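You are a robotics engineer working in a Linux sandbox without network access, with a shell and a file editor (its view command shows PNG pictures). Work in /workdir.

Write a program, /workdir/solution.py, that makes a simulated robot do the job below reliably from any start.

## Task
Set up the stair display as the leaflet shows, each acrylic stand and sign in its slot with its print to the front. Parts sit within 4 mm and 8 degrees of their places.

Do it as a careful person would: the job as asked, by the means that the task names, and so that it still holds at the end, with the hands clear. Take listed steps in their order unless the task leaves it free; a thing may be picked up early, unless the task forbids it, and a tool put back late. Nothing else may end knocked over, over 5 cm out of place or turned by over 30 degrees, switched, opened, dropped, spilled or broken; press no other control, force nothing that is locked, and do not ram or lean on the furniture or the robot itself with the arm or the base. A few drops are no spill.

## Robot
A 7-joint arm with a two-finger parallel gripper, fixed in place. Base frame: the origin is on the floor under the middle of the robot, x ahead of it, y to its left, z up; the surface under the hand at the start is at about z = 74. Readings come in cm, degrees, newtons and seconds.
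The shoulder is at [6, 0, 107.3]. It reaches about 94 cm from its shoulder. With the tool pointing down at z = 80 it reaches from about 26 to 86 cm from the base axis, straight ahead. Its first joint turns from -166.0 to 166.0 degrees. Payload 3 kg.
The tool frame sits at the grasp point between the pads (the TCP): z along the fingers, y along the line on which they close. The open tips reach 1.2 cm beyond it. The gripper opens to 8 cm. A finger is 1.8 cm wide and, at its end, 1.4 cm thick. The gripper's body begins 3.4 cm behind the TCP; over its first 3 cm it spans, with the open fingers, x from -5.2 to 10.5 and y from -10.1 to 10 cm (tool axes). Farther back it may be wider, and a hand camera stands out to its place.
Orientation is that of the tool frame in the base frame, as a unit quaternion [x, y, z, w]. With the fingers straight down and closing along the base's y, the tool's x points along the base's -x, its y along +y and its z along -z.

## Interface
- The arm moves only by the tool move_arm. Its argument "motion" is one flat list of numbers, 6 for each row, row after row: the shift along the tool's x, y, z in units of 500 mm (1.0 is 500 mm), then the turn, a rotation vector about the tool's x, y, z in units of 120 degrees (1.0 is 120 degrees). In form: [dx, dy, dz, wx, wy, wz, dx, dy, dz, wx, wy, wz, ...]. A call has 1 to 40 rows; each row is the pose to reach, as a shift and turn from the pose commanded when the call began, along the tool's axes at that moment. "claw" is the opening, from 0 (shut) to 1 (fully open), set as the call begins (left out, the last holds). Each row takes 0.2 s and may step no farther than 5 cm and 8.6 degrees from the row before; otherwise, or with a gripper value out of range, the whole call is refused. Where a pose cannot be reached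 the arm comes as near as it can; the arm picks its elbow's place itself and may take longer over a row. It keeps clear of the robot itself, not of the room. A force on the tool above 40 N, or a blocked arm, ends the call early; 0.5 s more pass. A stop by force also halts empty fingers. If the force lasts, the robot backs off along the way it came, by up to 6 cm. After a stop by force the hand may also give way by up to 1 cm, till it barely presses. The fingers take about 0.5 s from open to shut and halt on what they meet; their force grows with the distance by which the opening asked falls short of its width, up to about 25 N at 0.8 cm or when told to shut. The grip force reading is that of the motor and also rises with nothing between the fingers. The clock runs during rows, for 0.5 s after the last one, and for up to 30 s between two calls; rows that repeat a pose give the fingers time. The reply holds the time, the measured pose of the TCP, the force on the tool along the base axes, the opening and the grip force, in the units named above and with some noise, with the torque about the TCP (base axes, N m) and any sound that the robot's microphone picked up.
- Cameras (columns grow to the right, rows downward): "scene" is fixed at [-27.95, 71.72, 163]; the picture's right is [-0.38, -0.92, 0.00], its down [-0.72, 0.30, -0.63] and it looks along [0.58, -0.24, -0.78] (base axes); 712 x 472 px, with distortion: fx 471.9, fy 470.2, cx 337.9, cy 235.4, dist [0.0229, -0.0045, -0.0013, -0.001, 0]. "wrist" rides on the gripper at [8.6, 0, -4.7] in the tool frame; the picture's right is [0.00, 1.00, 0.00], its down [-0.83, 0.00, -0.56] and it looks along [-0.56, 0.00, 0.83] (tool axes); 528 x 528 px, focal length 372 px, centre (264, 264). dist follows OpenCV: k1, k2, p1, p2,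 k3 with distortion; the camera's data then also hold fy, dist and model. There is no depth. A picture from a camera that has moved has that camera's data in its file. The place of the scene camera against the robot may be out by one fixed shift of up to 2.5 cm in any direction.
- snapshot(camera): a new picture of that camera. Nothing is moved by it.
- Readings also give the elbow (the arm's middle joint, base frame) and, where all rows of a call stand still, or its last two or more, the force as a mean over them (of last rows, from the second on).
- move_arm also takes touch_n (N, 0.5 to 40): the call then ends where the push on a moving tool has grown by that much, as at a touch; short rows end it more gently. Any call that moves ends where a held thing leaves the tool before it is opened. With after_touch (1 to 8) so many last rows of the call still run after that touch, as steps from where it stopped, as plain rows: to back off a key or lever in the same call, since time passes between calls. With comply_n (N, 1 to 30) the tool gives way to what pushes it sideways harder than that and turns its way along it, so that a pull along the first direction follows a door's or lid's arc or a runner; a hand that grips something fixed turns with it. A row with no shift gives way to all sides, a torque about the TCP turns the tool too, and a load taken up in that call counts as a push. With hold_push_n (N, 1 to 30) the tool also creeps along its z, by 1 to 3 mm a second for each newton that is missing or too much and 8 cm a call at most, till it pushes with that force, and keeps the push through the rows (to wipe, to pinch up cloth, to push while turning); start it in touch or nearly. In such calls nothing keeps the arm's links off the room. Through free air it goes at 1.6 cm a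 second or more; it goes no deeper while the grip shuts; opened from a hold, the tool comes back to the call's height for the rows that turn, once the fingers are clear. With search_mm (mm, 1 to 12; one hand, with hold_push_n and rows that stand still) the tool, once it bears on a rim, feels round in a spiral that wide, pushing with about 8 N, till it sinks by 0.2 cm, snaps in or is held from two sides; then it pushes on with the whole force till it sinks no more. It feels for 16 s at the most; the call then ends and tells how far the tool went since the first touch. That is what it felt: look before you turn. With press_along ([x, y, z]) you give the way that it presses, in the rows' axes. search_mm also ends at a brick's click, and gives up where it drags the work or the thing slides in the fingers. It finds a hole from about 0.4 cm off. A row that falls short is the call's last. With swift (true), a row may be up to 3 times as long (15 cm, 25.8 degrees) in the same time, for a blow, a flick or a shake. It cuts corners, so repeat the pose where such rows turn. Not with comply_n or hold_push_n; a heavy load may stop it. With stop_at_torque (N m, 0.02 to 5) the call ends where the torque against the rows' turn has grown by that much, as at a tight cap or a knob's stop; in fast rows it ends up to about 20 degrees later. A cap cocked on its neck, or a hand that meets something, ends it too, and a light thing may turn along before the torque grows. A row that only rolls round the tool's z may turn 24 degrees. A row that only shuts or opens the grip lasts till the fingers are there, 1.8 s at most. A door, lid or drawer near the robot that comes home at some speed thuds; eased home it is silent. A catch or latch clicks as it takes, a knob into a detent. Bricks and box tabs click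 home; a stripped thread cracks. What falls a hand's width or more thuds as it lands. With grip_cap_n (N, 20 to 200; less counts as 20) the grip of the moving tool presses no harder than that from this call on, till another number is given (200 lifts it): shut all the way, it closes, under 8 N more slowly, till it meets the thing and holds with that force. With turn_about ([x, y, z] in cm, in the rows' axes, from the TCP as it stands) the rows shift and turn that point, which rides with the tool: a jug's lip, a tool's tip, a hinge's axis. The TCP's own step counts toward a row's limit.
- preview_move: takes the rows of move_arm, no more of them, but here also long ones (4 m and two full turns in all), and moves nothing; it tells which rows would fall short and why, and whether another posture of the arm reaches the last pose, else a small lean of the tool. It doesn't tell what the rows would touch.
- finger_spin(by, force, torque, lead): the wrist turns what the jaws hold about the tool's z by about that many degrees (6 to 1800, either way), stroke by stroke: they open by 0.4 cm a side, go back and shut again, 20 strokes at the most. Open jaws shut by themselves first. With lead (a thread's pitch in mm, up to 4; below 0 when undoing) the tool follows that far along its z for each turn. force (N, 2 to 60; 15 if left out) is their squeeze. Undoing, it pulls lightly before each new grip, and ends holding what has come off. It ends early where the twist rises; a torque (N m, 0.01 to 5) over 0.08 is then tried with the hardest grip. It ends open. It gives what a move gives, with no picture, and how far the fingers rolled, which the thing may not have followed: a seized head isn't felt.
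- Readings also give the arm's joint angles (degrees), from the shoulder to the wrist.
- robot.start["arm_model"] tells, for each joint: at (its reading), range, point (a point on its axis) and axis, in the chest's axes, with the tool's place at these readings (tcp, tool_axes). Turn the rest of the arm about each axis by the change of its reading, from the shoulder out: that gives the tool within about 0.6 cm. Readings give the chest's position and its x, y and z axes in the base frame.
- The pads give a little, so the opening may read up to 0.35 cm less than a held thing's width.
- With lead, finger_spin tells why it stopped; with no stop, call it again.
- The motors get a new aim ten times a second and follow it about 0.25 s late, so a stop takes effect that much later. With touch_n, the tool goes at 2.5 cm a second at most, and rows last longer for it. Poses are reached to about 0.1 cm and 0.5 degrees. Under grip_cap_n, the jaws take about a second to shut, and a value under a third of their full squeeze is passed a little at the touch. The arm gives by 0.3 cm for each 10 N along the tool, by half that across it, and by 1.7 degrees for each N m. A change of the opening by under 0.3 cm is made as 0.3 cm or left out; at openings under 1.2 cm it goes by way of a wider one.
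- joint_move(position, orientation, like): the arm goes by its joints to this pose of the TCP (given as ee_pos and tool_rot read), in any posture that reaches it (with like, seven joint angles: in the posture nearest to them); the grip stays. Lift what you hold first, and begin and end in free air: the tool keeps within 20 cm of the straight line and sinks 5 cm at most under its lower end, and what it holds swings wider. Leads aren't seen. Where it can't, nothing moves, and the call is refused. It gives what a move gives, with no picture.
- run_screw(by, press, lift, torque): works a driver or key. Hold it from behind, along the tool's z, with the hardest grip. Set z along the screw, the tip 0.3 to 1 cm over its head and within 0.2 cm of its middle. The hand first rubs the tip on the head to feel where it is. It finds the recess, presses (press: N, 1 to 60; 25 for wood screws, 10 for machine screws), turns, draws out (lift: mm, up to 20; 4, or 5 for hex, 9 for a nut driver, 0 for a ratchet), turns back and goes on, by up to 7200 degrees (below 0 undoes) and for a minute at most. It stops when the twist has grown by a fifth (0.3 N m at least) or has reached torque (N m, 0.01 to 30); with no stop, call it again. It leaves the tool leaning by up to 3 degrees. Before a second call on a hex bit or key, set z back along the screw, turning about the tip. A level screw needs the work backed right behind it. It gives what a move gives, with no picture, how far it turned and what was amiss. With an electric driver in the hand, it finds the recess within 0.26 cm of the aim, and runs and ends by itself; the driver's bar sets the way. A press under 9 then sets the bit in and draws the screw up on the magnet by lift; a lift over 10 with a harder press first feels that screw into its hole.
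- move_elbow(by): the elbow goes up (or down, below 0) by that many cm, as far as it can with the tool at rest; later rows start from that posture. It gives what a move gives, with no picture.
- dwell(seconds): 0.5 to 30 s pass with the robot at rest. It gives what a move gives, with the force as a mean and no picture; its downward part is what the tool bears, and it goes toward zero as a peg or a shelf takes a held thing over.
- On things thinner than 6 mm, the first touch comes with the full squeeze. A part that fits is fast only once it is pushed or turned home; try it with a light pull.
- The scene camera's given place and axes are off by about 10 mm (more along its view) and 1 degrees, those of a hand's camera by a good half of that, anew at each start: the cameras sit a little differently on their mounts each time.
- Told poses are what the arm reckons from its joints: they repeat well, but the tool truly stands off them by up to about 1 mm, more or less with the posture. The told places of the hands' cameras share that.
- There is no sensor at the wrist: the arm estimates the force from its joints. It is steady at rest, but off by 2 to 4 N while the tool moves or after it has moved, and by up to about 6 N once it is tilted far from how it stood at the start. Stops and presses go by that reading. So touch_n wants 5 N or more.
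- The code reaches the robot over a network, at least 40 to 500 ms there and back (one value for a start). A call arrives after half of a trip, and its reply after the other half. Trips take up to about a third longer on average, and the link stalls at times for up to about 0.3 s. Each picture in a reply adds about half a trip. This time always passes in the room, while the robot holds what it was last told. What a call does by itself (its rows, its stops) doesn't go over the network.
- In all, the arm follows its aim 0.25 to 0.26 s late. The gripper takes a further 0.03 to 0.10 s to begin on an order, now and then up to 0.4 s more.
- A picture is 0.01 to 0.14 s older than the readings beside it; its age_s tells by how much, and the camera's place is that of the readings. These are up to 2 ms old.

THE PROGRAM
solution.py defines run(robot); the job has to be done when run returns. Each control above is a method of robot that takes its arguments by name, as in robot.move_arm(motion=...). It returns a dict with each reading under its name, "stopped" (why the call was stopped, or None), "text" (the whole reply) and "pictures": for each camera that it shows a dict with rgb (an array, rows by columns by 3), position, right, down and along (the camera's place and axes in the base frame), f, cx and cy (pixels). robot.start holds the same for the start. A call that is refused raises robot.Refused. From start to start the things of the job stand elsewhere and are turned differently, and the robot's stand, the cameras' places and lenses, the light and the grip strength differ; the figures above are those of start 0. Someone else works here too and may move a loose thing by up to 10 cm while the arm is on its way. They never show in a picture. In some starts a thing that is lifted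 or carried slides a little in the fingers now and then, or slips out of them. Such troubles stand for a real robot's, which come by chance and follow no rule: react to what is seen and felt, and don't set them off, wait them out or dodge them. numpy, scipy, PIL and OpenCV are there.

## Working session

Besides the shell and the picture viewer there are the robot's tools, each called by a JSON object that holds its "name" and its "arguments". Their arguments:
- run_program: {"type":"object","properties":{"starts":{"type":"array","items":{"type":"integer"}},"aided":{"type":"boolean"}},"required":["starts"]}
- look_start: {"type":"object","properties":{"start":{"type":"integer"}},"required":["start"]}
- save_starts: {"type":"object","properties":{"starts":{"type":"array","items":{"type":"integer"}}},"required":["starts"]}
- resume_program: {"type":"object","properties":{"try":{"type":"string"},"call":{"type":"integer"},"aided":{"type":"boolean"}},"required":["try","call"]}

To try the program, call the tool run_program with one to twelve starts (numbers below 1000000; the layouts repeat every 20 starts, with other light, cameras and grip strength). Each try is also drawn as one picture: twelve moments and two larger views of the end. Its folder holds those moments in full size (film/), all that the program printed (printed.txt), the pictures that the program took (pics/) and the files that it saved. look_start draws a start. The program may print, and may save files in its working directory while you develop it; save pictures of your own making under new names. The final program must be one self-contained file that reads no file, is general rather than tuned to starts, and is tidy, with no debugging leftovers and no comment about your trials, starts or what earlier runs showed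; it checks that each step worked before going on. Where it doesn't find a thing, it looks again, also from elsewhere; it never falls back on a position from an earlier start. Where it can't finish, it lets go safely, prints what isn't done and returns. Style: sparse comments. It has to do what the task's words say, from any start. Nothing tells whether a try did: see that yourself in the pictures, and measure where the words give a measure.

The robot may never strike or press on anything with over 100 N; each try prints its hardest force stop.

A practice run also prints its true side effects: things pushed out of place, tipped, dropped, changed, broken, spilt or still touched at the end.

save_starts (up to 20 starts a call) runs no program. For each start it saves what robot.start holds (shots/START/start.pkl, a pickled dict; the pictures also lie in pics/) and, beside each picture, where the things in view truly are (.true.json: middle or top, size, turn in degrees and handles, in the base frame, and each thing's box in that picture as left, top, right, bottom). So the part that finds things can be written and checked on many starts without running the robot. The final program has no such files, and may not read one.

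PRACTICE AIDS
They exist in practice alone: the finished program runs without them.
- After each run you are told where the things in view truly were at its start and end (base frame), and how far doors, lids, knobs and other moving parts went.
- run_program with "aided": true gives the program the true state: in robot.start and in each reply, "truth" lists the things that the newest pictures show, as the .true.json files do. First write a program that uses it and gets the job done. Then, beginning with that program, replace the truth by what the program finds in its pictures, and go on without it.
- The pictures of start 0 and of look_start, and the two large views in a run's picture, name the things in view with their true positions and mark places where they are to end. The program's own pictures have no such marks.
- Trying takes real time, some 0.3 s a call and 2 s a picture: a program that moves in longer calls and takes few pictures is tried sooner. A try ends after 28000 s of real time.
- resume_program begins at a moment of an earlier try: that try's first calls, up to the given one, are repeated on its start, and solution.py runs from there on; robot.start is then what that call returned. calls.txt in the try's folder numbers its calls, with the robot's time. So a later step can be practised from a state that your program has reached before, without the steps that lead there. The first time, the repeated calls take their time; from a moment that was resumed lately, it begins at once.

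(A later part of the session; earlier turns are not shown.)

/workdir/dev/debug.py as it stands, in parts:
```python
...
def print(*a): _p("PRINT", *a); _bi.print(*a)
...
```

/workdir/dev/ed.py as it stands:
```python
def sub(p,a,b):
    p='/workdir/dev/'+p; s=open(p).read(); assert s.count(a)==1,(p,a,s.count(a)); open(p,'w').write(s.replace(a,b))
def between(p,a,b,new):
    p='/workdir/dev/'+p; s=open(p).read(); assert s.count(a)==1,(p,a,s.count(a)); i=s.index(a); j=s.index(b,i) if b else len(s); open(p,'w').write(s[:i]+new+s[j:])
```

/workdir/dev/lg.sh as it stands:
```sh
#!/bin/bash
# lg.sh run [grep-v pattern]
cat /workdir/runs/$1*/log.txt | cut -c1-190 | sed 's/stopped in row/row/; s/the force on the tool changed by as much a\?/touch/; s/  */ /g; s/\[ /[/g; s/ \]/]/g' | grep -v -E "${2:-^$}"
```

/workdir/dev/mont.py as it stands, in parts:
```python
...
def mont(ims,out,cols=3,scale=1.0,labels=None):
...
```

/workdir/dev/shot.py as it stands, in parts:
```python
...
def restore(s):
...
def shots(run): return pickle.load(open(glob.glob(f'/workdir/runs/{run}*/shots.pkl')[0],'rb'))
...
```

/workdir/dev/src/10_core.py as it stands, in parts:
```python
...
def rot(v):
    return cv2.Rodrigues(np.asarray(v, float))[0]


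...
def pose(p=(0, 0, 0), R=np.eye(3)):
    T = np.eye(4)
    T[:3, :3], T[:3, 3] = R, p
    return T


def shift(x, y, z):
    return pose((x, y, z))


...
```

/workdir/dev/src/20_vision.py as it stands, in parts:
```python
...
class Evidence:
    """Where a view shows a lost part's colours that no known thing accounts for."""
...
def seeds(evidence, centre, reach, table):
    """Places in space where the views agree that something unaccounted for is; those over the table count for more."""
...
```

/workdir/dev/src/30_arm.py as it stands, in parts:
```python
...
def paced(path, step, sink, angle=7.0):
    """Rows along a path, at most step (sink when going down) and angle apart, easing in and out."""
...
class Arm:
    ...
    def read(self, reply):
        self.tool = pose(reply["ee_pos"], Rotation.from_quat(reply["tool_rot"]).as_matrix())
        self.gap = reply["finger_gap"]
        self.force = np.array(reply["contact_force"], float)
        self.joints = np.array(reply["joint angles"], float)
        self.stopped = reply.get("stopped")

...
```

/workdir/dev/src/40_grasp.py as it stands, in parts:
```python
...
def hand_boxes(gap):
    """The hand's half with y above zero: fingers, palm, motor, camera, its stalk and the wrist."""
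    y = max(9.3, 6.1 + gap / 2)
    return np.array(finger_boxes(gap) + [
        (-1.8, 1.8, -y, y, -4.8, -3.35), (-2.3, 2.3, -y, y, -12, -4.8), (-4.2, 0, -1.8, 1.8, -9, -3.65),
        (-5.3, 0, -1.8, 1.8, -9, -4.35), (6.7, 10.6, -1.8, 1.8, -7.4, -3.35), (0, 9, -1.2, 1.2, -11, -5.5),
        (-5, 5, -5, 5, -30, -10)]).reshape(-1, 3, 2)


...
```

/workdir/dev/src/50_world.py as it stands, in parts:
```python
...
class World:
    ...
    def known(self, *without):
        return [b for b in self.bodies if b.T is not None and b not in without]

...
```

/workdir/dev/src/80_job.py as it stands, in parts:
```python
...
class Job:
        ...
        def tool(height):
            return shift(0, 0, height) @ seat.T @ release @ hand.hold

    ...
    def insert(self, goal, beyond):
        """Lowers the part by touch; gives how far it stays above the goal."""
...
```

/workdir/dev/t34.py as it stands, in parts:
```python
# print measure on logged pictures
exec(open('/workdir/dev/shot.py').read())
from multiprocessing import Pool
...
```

View /workdir/runs/027_start733/film.png

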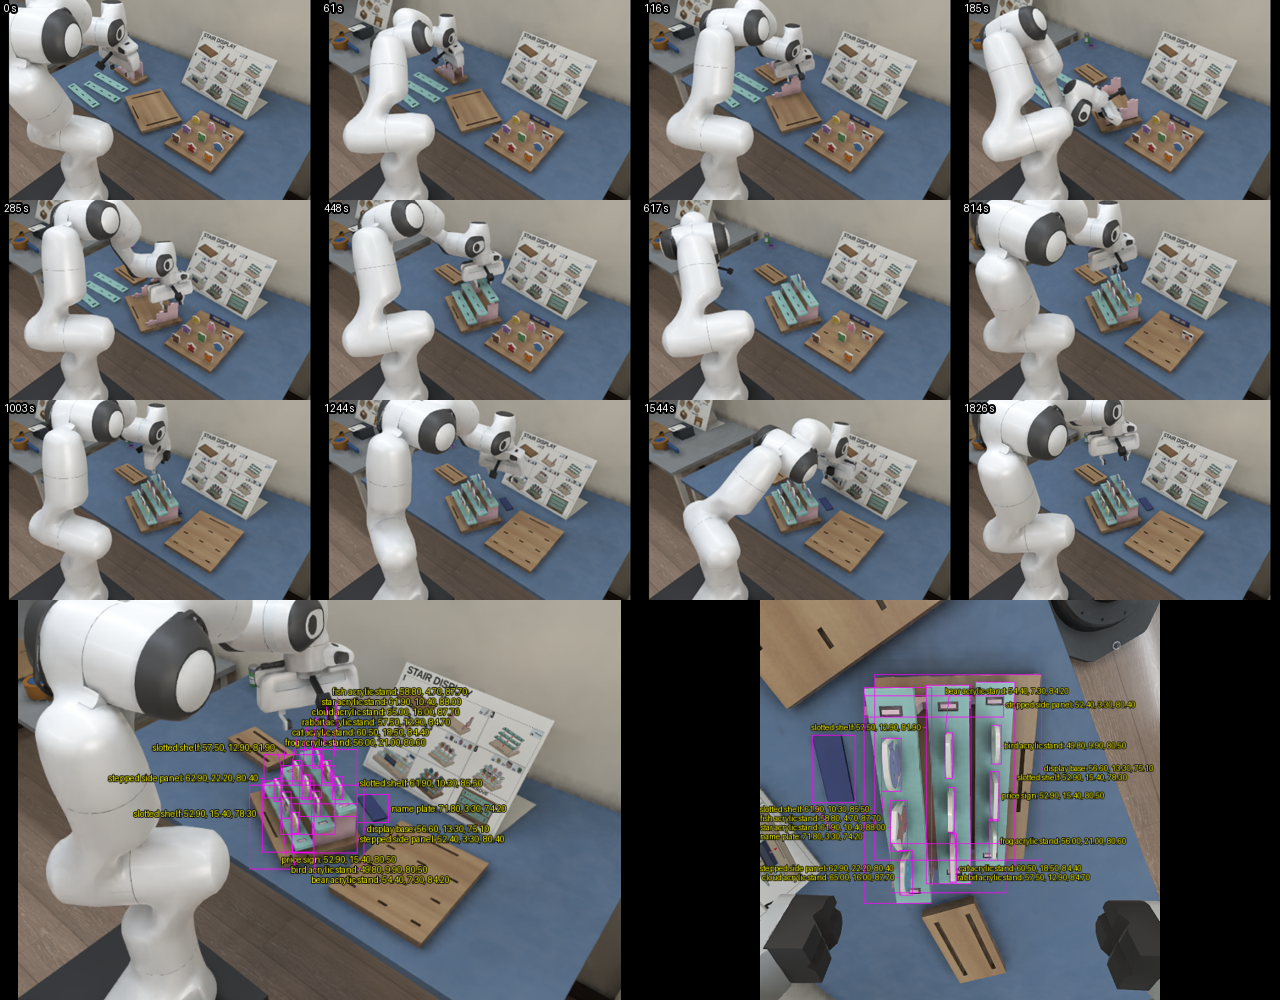

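```bash
cd /workdir; sed -n 628,640p runs/027_start733/calls.txt; cat > solution.py <<'EOF'
def run(robot):
    print(robot.start["text"])
    robot.snapshot(camera="scene"); robot.snapshot(camera="wrist")
EOF
dev/lg.sh 027_start734 "fit (tray|rack|shelf|base)" | awk '/LETGO name/{f=1} f{print; n++} n>42{exit}' | cut -c1-170
```

```text
628 1250.5 s snapshot
629 1254.4 s move_arm
630 1254.5 s snapshot
631 1262.0 s move_arm
632 1262.1 s snapshot
633 1263.2 s move_arm
634 1267.2 s move_arm
635 1268.4 s move_arm
636 1270.4 s move_arm
637 1272.9 s move_arm
638 1273.0 s snapshot
639 1276.8 s move_arm
640 1277.0 s snapshot
[278 481s p68] PRINT LETGO name plate [30. -67. 80.] 2/20
[280 483s p68] PRINT name plate: let go
[281 485s p68] SEARCH name plate [33.3 -63. 80.]
[287 495s p71] pose_from name plate False 0.25
[293 513s p74] pose_from name plate False 0.25
[299 536s p77] pose_from name plate False 0.25
[299 536s p77] PRINT the name plate is not to be seen
[299 536s p77] SEARCH name plate [33.3 -63. 80.]
[305 553s p80] pose_from name plate False 0.25
[311 569s p83] pose_from name plate False 0.25
[317 586s p86] pose_from name plate False 0.25
[317 586s p86] PRINT name plate: the name plate is not to be seen
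[317 586s p86] SEARCH name plate [47.3 -37.3 75.2]
[323 600s p89] pose_from name plate False 0.25
[329 618s p92] pose_from name plate False 0.25
[335 639s p95] pose_from name plate False 0.25
[335 639s p95] PRINT name plate: the name plate is not to be seen
[335 639s p95] SEARCH name plate [23.1 -57.4 75.]
[341 652s p98] pose_from name plate [29.71 -67.43 77.04] [33.8 -112.9 -104.5] 0.72
[345 662s p100] pose_from name plate [29.63 -67.31 77.] [32.2 -108.1 -108.7] 0.72
[345 662s p100] found name plate [29.54 -67.29 77.] [32.1 -108.4 -108.6] tray [{'name': 'name plate', 'centre': [29.6, -67.4, 77.0], 'size': [10.0, 0.5, 4.0], 'yaw': -147
[346 662s p100] STEP name plate c6.6 w0.5 tcp[0. 4.2 0.] tilt0/5 -> front True rel0.7/5 up0 
[348 673s p101] fit name plate+0 v1 q0.59/0.58 n109 [0.01 0. 0.01] [-0.1 -0. -0.]
[352 679s p101] picked gap 0.43 q [-100. 57. 38. 83. -40. 55. 96.]
[354 684s p102] held truth-est [0.03 0.02 -0.02] tilt 5
[354 684s p102] fit name plate+0 v1 q0.49/0.47 n92 [-0.03 0.06 0.01] [-0.3 0. -0.1]
[357 689s p103] held truth-est [0.05 -0.07 -0.1] tilt 5
[357 689s p103] fit name plate+0 v1 q0.50/0.50 n93 [-0. 0.01 -0.] [-0. 0. 0.]
[359 693s p103] insert True left 0.02 of - off [0.02 -0.02] [-1.6 -0.3 -0.3]
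[362 696s p104] fit name plate+0 v1 q0.55/0.53 n97 [-0.01 -0.01 -0.] [0.1 -0.1 0.1]
[362 696s p104] INSPECT
[366 704s p106] fit side panel+0 v2 q0.61/0.64 n84 [-0.01 0.01 0.] [-0.2 0. -0.]
[366 704s p106] fit side panel+0 v2 q0.58/0.58 n64 [-0.01 0.01 0.] [-0. -0.1 -0.1]
[366 704s p106] fit cloud+0 v2 q0.82/0.81 n145 [0.02 -0. -0.01] [0.1 -0.1 0.2]
[366 704s p106] fit star+0 v2 q0.85/0.83 n150 [0.02 -0.01 0.02] [0. -0.2 0.]
[366 704s p106] fit fish+0 v2 q0.80/0.78 n177 [0.01 0. 0.01] [-0.3 -0.4 -0.]
[366 704s p106] fit cat+0 v2 q0.81/0.80 n165 [-0.05 -0.01 -0.02] [0.6 -0.5 0.2]
[366 704s p106] fit rabbit+0 v2 q0.88/0.86 n162 [-0.02 -0.01 -0.] [-0.1 -0.2 0.2]
[366 704s p106] fit bear+0 v2 q0.80/0.78 n182 [-0.03 -0.01 -0.01] [0.3 0.1 0.1]
[366 704s p106] fit frog+0 v2 q0.84/0.84 n151 [0. 0.03 -0.] [0. -0.4 -0.1]
[366 704s p106] fit price+0 v2 q0.85/0.85 n207 [0. 0.01 -0.01] [-0.1 -0.2 -0.2]
[366 704s p106] fit bird+0 v2 q0.81/0.80 n150 [0.04 0. 0.03] [-0.3 0.2 0.1]
[366 704s p106] fit name plate+0 v2 q0.61/0.64 n213 [-0.01 -0. -0.01] [-0. -0.1 -0.]
```

{"name": "resume_program", "arguments": {"try": "027_start733", "call": 634}}

```text
start 733: the program ran to its end; ended at 1268 s after 2 calls; force stops 0; side effects: none; picture: runs/028_start733/film.png
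truly, at the start (base frame, cm): display base middle [56.7, 13.3, 75.1], turned -119.0 degrees; stepped side panel middle [69.6, 43.8, 80.6], turned -100.0 degrees; stepped side panel middle [75.5, 42.8, 80.6], turned -100.0 degrees; slotted shelf middle [42.7, 49.7, 74.5], turned -97.0 degrees; slotted shelf middle [51.2, 44.5, 74.5], turned -90.0 degrees; slotted shelf middle [60.3, 47.3, 74.5], turned -92.0 degrees; frog acrylic stand middle [53.6, -17.4, 77.9], turned -90.0 degrees; price sign middle [61.0, -25.5, 77.7], turned -90.0 degrees; bird acrylic stand middle [61.1, -9.5, 77.7], turned -90.0 degrees; cat acrylic stand middle [46.0, -25.4, 78.0], turned -90.0 degrees; rabbit acrylic stand middle [61.1, -17.5, 78.3], turned -90.0 degrees; bear acrylic stand middle [46.1, -9.4, 77.9], turned -90.0 degrees; cloud acrylic stand middle [53.5, -25.4, 77.7], turned -90.0 degrees; star acrylic stand middle [46.1, -17.4, 78.0], turned -90.0 degrees; fish acrylic stand middle [53.6, -9.5, 77.7], turned -90.0 degrees; name plate middle [68.4, -17.5, 77.0], turned -90.0 degrees
truly, at the end (base frame, cm): display base middle [56.6, 13.3, 75.1], turned -119.0 degrees; stepped side panel middle [63.0, 22.1, 80.4], turned -29.0 degrees; stepped side panel middle [52.5, 3.3, 80.4], turned -29.0 degrees; slotted shelf middle [53.0, 15.4, 78.3], turned -119.0 degrees; slotted shelf middle [57.6, 12.8, 81.9], turned -119.0 degrees; slotted shelf middle [62.1, 10.3, 85.5], turned -119.0 degrees; frog acrylic stand middle [56.1, 20.9, 80.6], turned -119.0 degrees; price sign middle [53.0, 15.4, 80.5], turned -119.0 degrees; bird acrylic stand middle [49.9, 9.8, 80.5], turned -119.0 degrees; cat acrylic stand middle [60.7, 18.4, 84.4], turned -120.0 degrees; rabbit acrylic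 stand middle [57.6, 12.8, 84.7], turned -120.0 degrees; bear acrylic stand middle [54.5, 7.3, 84.2], turned -120.0 degrees; cloud acrylic stand middle [65.2, 15.8, 87.7], turned -119.0 degrees; star acrylic stand middle [62.1, 10.3, 88.0], turned -119.0 degrees; fish acrylic stand middle [59.0, 4.7, 87.7], turned -119.0 degrees; name plate middle [71.8, 3.3, 74.2], turned -119.0 degrees
clock: 1267.2
ee_pos: [72.09, 3.57, 83.91]
tool_rot: [-0.473, 0.806, -0.178, -0.308]
contact_force: [-0.7, 1.9, -0.9]
wrist_torque: [-0.1, -0.13, 0.07]
finger_gap: 5.59
grip_force: 0.0
joint angles: [1.7, 56.4, 16.0, 68.1, -41.7, 91.3, -34.0]
elbow: [36.6, 3.18, 118.2]
joints allow a turn about the tool's z of: [160.0, -180.0]
chest position: [0.03, -0.01, 107.32]
chest axes: [[1.0, 0.0, 0.0], [0.0, 1.0, 0.0], [0.0, 0.0, 1.0]]
stopped in row 17: the force on the tool changed by as much as was asked; the commanded pose now lies on the row's line, as far along as the tool got
```

```bash
cd /workdir; python3 dev/shot.py 027_start734 rawpl 69,70,71,72,73,74 1 3
```

```text
(no output)
```

View /workdir/v/rawpl.png

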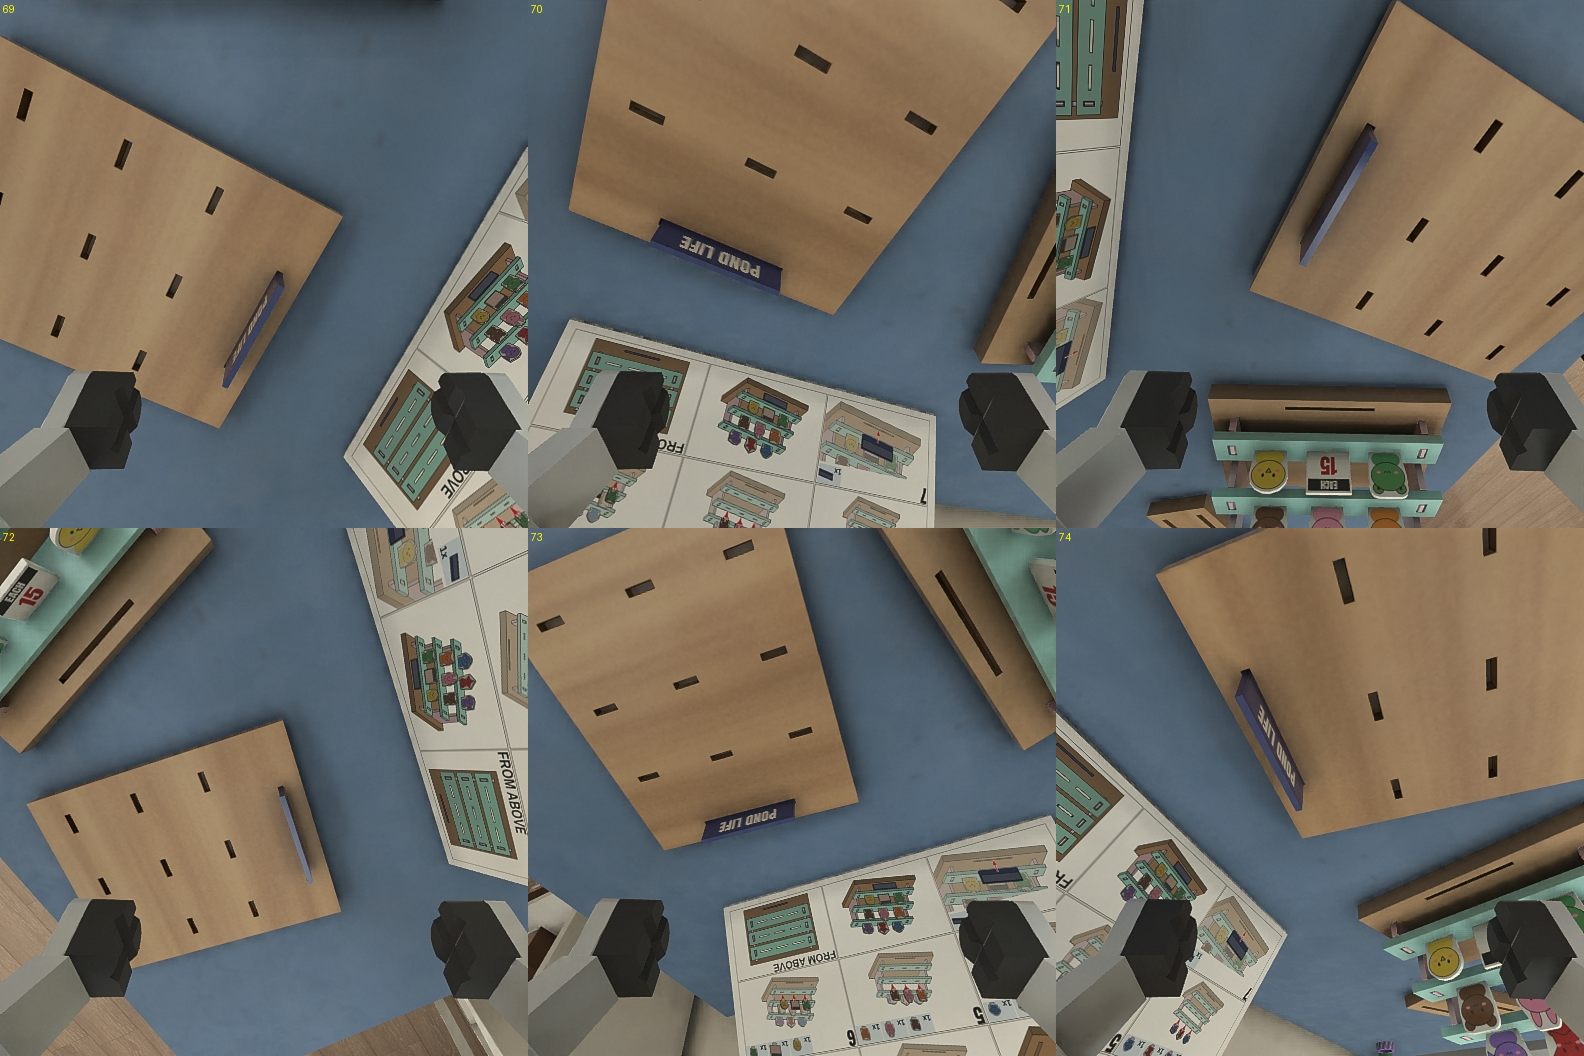

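```bash
cd /workdir; ls runs/028_start733/pics | tail -4; cat > /tmp/e.py <<'EOF'
exec(open('/workdir/dev/shot.py').read())
S=shots('027_start734'); ims=[]; E=[]
for i in (69,70,71):
    v,w=restore(S[i-1]); e=Evidence(v,w.plate.paints,w.known(w.plate)); E.append(e)
    ims.append(cv2.resize(np.uint8(np.repeat(((e.value+.45)*255)[...,None],3,2)),(400,400)))
    log=np.log(v.rgb+6); 
    print(np.median((log[:60,300:]-log[:60,300:,1:2]).reshape(-1,3),0), np.median(v.rgb[:60,300:].reshape(-1,3),0))
print(seeds(E,np.array([33.3,-63,77]),17,np.array([[33,-63.]])))
f=sorted(glob.glob('/workdir/runs/028_start733/pics/*scene.png'))[-1]
a=cv2.imread(f)[:,:,::-1]; ims.append(cv2.resize(a[30:290,270:530],(400,400),interpolation=cv2.INTER_CUBIC))
ims.append(cv2.resize(cv2.imread(sorted(glob.glob('/workdir/runs/028_start733/pics/*wrist.png'))[-1])[:,:,::-1],(400,400)))
ims.append(ims[0]*0)
mont(ims,'/workdir/v/ev.png',3,1,list(range(6)))
EOF
python3 /tmp/e.py
```

```text
695_scene.json
695_scene.png
696_wrist.json
696_wrist.png
[-0.15868044  0.          0.1240077 ] [ 73.67613  88.      100.53632]
[ 0.19190979  0.         -0.2674632 ] [148.38995  121.        91.312805]
[-0.14371347  0.          0.11405993] [81.97766  98.       91.312805]
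[array([ 26.5, -69.2,  77.9]), array([ 32.5, -65.6,  77.9]), array([ 28.9, -66.2,  81.5])]
```

View /workdir/v/ev.png

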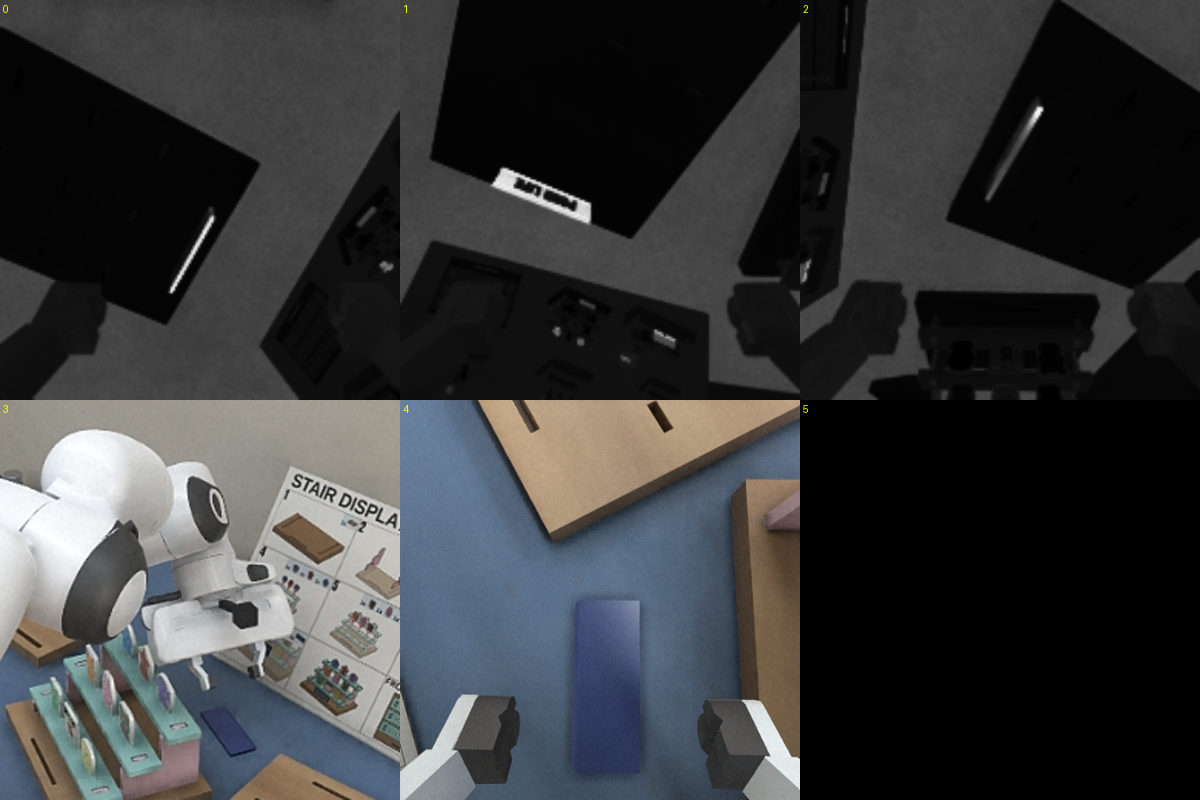

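```bash
cd /workdir; cp -r dev/src dev/src_v21; cat dev/t8.py; (time python3 dev/t8.py > /tmp/t8_a.txt) 2>&1 | grep real; cut -c1-260 /tmp/t8_a.txt
```

```text
exec(open('/workdir/dev/tv.py').read())
print({k:len(v) for k,v in zip(list(STANDS)+['panel','shelf','plate'],GRIPS.values())})
order=sys.argv[1].split(',')
for n in map(int,sys.argv[2:]):
    w=truth_world(n); t0=time.time(); out=[]
    w.bare=np.array([w.base.T[:2,3]*k for k in (.6,.7)])
    for nm in ['side panel']*2+['shelf']*3+order+['name plate']:
        parts=[p for p in w.parts if p.name==nm and p.T is not None and not (p.seat and p.seat.proper)]
        if not parts: out.append('none'); continue
        def goals(p):
            g=[s for s in w.seats(p) if s.proper]
            return [s for s in g if s.slot==g[0].slot] if nm=='shelf' else g
        for k in range(4):
            if not goals(parts[0]): break
            st=sorted([s for p in parts for s in w.steps(p,goals(p))],key=lambda s:s.cost)
            if not st: st=sorted([s for p in parts for s in w.detours(p,goals(p))[:1]],key=lambda s:s.cost)
            if not st: out.append(nm+' FAIL'); parts[0].sit(goals(parts[0])[0]); break
            st=st[0]; out.append(show(st) if len(sys.argv)<4 else f"{st.cost:.1f}{'' if st.seat.proper else '*'}"); st.part.sit(st.seat)
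            if st.seat.proper: break
    print(n,round(time.time()-t0,1),*out,sep='\n' if len(sys.argv)<4 else ' ')
real	0m1.122s
{'cloud': 1546, 'star': 1210, 'fish': 1546, 'cat': 1210, 'rabbit': 874, 'bear': 1546, 'frog': 1546, 'price': 1568, 'bird': 1546, 'panel': 1272, 'shelf': 1488, 'plate': 1212}
```

```bash
cd /workdir; O=cloud,star,fish,cat,rabbit,bear,frog,bird,price; ls shots | tr '\n' ' ' | cut -c1-300; echo; python3 dev/t8.py $O $(seq 600 619) > /tmp/t8_a.txt & sleep 3
python3 - <<'EOF'
import sys; sys.path.insert(0,'/workdir/dev')
from ed import *
sub('src/40_grasp.py',"    y = max(9.3, 6.1 + gap / 2)\n","")
sub('src/40_grasp.py',"(-1.8, 1.8, -y, y, -4.8, -3.35), (-2.3, 2.3, -y, y, -12, -4.8)","(-1.8, 1.8, -10.1, 10.1, -4.8, -3.35), (-2.3, 2.3, -10.1, 10.1, -12, -4.8)")
EOF
python3 dev/t8.py $O $(seq 600 619) > /tmp/t8_b.txt; wait; paste -d'\n' /tmp/t8_a.txt /tmp/t8_b.txt | tail -40
```

```text
0 1 10 11 12 13 14 15 16 17 18 19 2 208 228 248 268 288 3 308 328 348 368 388 4 408 428 448 468 488 5 508 528 548 568 588 6 600 601 602 603 604 605 606 607 608 609 610 611 612 613 614 615 616 617 618 619 620 621 622 623 624 625 626 627 628 629 630 631 632 633 634 635 636 637 638 639 7 8 9 

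600 7.2 0.4 13.1* 0.9 0.1 2.7 0.1 0.0 0.1 0.0 1.7 1.9 2.7 2.1 2.0 2.5 6.6
600 11.7 0.4 13.1* 0.9 0.1 2.7 0.1 0.0 0.1 0.0 1.7 1.9 2.7 2.1 2.0 2.5 name plate FAIL
601 8.6 0.6 2.7 0.1 0.1 0.5 0.0 0.2 0.2 1.6 1.9 3.0 2.4 2.6 3.3 6.6
601 14.9 0.6 2.7 0.1 0.1 0.5 0.0 0.2 0.2 1.6 1.9 3.0 2.4 2.6 3.3 name plate FAIL
602 9.1 0.0 0.1 0.1 0.1 4.6 0.0 0.2 0.1 1.4 1.9 2.5 2.9 2.3 2.6 6.9
602 12.3 0.0 0.1 0.1 0.1 4.6 0.0 0.2 0.1 1.4 1.9 2.5 2.9 2.3 2.6 name plate FAIL
603 6.5 1.1 4.3 0.1 0.1 0.5 0.0 0.0 0.0 1.4 1.9 2.5 1.9 1.7 2.5 12.2
603 9.5 1.1 4.3 0.1 0.1 0.5 0.0 0.0 0.0 1.4 1.9 2.5 1.9 1.7 2.5 name plate FAIL
604 7.2 0.5 13.3* 0.0 0.1 0.1 1.0 0.0 0.3 0.2 1.7 1.9 2.5 2.8 2.4 2.5 6.6
604 10.7 0.5 13.3* 0.0 0.1 0.1 1.0 0.0 0.3 0.2 1.7 1.9 2.5 2.8 2.4 2.5 name plate FAIL
605 6.8 0.0 0.1 0.1 0.1 0.1 0.0 0.1 0.0 1.7 1.9 2.5 2.5 2.0 2.5 6.7
605 10.1 0.0 0.1 0.1 0.1 0.1 0.0 0.1 0.0 1.7 1.9 2.5 2.5 2.0 2.5 name plate FAIL
606 7.7 0.4 1.7 0.1 0.5 1.3 0.0 0.1 0.0 1.4 1.9 2.5 2.9 2.2 2.7 7.0
606 11.9 0.4 1.7 0.1 0.5 1.3 0.0 0.1 0.0 1.4 1.9 2.5 2.9 2.2 2.7 name plate FAIL
607 6.5 0.4 1.6 0.1 0.1 0.6 0.0 0.0 0.0 1.7 1.9 2.5 1.8 1.6 2.5 7.3
607 10.2 0.4 1.6 0.1 0.1 0.6 0.0 0.0 0.0 1.7 1.9 2.5 1.8 1.6 2.5 name plate FAIL
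608 6.8 0.0 0.2 0.1 0.1 0.1 0.0 0.1 0.0 1.4 1.9 2.6 2.6 2.8 2.7 6.7
608 11.8 0.0 0.2 0.1 0.1 0.1 0.0 0.1 0.0 1.4 1.9 2.6 2.6 2.8 2.7 name plate FAIL
609 7.2 0.4 1.6 0.1 0.2 0.7 0.0 0.2 0.1 1.4 1.9 2.5 3.0 5.5 2.9 7.2
609 12.0 0.4 1.6 0.1 0.2 0.7 0.0 0.2 0.1 1.4 1.9 2.5 3.0 5.5 2.9 name plate FAIL
610 7.1 0.0 0.3 0.1 0.1 0.5 0.0 0.2 0.0 1.4 1.9 2.5 2.5 2.0 2.5 6.6
610 11.4 0.0 0.3 0.1 0.1 0.5 0.0 0.2 0.0 1.4 1.9 2.5 2.5 2.0 2.5 name plate FAIL
611 6.9 0.1 1.2 0.1 0.1 0.1 0.0 0.0 0.0 1.7 1.9 2.5 1.7 1.5 2.5 7.8
611 12.0 0.1 1.2 0.1 0.1 0.1 0.0 0.0 0.0 1.7 1.9 2.5 1.7 1.5 2.5 name plate FAIL
612 7.3 0.1 0.5 0.1 0.1 0.7 0.0 0.2 0.1 1.4 1.9 2.5 3.1 5.5 2.9 7.3
612 12.2 0.1 0.5 0.1 0.1 0.7 0.0 0.2 0.1 1.4 1.9 2.5 3.1 5.5 2.9 name plate FAIL
613 8.2 0.0 0.3 0.1 0.1 0.1 0.1 0.3 0.2 1.4 1.9 2.6 3.0 5.5 2.8 7.1
613 11.0 0.0 0.3 0.1 0.1 0.1 0.1 0.3 0.2 1.4 1.9 2.6 3.0 5.5 2.8 name plate FAIL
614 8.2 0.0 0.2 0.1 0.1 0.1 0.0 0.1 0.0 1.7 1.9 2.5 2.2 2.0 2.5 6.6
614 11.5 0.0 0.2 0.1 0.1 0.1 0.0 0.1 0.0 1.7 1.9 2.5 2.2 2.0 2.5 name plate FAIL
615 8.1 0.0 0.0 0.1 0.1 0.2 0.2 0.3 0.3 1.7 1.9 2.6 3.2 2.8 2.7 6.6
615 12.1 0.0 0.0 0.1 0.1 0.2 0.2 0.3 0.3 1.7 1.9 2.6 3.2 2.8 2.7 name plate FAIL
616 8.6 1.5 3.5 0.1 0.8 1.2 0.1 0.3 0.1 1.5 1.9 2.6 4.5 4.1 4.2 6.6
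616 12.0 1.5 3.5 0.1 0.8 1.2 0.1 0.3 0.1 1.5 1.9 2.6 4.5 4.1 4.2 name plate FAIL
617 8.7 0.0 0.2 0.1 0.1 0.1 0.1 0.3 0.1 1.7 1.9 2.6 4.4 4.0 3.9 6.6
617 12.2 0.0 0.2 0.1 0.1 0.1 0.1 0.3 0.1 1.7 1.9 2.6 4.4 4.0 3.9 name plate FAIL
618 8.5 0.1 11.1* 0.0 0.1 0.2 0.7 0.0 0.0 0.0 1.7 1.9 2.5 1.7 1.6 2.5 6.9
618 11.7 0.1 11.1* 0.0 0.1 0.2 0.7 0.0 0.0 0.0 1.7 1.9 2.5 1.7 1.6 2.5 name plate FAIL
619 6.3 0.0 0.7 0.1 0.9 0.1 0.3 0.2 0.2 1.7 1.9 2.5 6.5 2.6 3.6 7.1
619 9.3 0.0 0.7 0.1 0.9 0.1 0.3 0.2 0.2 1.7 1.9 2.5 6.5 2.6 3.6 name plate FAIL
```

```bash
cd /workdir; cp dev/src_v21/40_grasp.py dev/src/40_grasp.py; cat dev/src/10_core.py dev/src/30_arm.py > solution.py; cat >> solution.py <<'EOF'

def run(robot):
    arm=Arm(robot); T0=arm.tool.copy(); away=rot(np.radians(-29)*Z)@X
    def line(T,step=1,**k): return arm.run(paced([arm.aim,T],step,step),**k)
    for gap in (5.6,1.3):
        for d in (0,.3,.6,-.3,-.6,-.9):
            line(shift(0,0,T0[2,3]+3-arm.aim[2,3])@arm.aim,gap=gap); A=pose(away*d)@T0
            line(shift(0,0,3)@A)
            ok=line(shift(0,0,-4)@A,.3,touch_n=6); r=robot.dwell(seconds=.5)
            print(gap,d,ok,round(arm.tool[2,3],2),r["contact_force"],r["wrist_torque"])
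EOF
```

```text
(no output)
```

{"name": "resume_program", "arguments": {"try": "027_start733", "call": 634}}

```text
start 733: the program ran to its end; ended at 1361 s after 48 calls; force stops 0; side effects: stair shelf is still touched; picture: runs/029_start733/film.png
truly, at the start (base frame, cm): display base middle [56.7, 13.3, 75.1], turned -119.0 degrees; stepped side panel middle [69.6, 43.8, 80.6], turned -100.0 degrees; stepped side panel middle [75.5, 42.8, 80.6], turned -100.0 degrees; slotted shelf middle [42.7, 49.7, 74.5], turned -97.0 degrees; slotted shelf middle [51.2, 44.5, 74.5], turned -90.0 degrees; slotted shelf middle [60.3, 47.3, 74.5], turned -92.0 degrees; frog acrylic stand middle [53.6, -17.4, 77.9], turned -90.0 degrees; price sign middle [61.0, -25.5, 77.7], turned -90.0 degrees; bird acrylic stand middle [61.1, -9.5, 77.7], turned -90.0 degrees; cat acrylic stand middle [46.0, -25.4, 78.0], turned -90.0 degrees; rabbit acrylic stand middle [61.1, -17.5, 78.3], turned -90.0 degrees; bear acrylic stand middle [46.1, -9.4, 77.9], turned -90.0 degrees; cloud acrylic stand middle [53.5, -25.4, 77.7], turned -90.0 degrees; star acrylic stand middle [46.1, -17.4, 78.0], turned -90.0 degrees; fish acrylic stand middle [53.6, -9.5, 77.7], turned -90.0 degrees; name plate middle [68.4, -17.5, 77.0], turned -90.0 degrees
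truly, at the end (base frame, cm): display base middle [56.6, 13.3, 75.1], turned -119.0 degrees; stepped side panel middle [62.9, 22.2, 80.4], turned -29.0 degrees; stepped side panel middle [52.4, 3.3, 80.4], turned -29.0 degrees; slotted shelf middle [52.9, 15.4, 78.3], turned -119.0 degrees; slotted shelf middle [57.5, 12.9, 81.9], turned -119.0 degrees; slotted shelf middle [62.0, 10.3, 85.5], turned -119.0 degrees; frog acrylic stand middle [56.0, 21.0, 80.6], turned -119.0 degrees; price sign middle [52.9, 15.4, 80.5], turned -119.0 degrees; bird acrylic stand middle [49.8, 9.8, 80.5], turned -119.0 degrees; cat acrylic stand middle [60.6, 18.5, 84.4], turned -119.0 degrees; rabbit acrylic stand middle [57.5, 12.9, 84.7], turned -119.0 degrees; bear acrylic stand middle [54.4, 7.3, 84.2], turned -119.0 degrees; cloud acrylic stand middle [65.1, 15.9, 87.7], turned -119.0 degrees; star acrylic stand middle [62.0, 10.3, 88.0], turned -119.0 degrees; fish acrylic stand middle [58.8, 4.7, 87.7], turned -119.0 degrees; name plate middle [71.8, 3.3, 74.2], turned -119.0 degrees
5.6 0 False 83.69 [2.7, -0.4, -0.3] [0.02, 0.16, -0.21]
5.6 0.3 True 80.04 [0.1, -0.3, 2.4] [0.39, 0.03, -0.07]
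5.6 0.6 True 79.86 [-1.9, 1.3, -0.4] [-0.08, -0.07, 0.11]
5.6 -0.3 False 83.98 [0.9, 1.4, -0.1] [-0.06, 0.05, -0.1]
5.6 -0.6 False 84.4 [-1.0, 0.4, 0.5] [0.1, -0.04, 0.0]
5.6 -0.9 False 84.45 [-0.2, -0.1, -0.5] [0.08, 0.02, -0.1]
1.3 0 False 83.49 [1.7, -2.5, -0.9] [0.15, -0.05, -0.17]
1.3 0.3 False 80.57 [0.4, -0.3, 0.7] [0.14, 0.04, -0.15]
1.3 0.6 True 79.88 [-2.9, 0.2, -1.2] [0.02, -0.2, 0.17]
1.3 -0.3 False 83.97 [-1.3, -1.8, -0.4] [0.21, -0.15, -0.09]
1.3 -0.6 False 84.31 [-0.7, 1.7, 0.6] [0.04, -0.06, -0.08]
1.3 -0.9 False 84.49 [-2.1, 2.4, -0.5] [-0.08, -0.09, 0.05]
```

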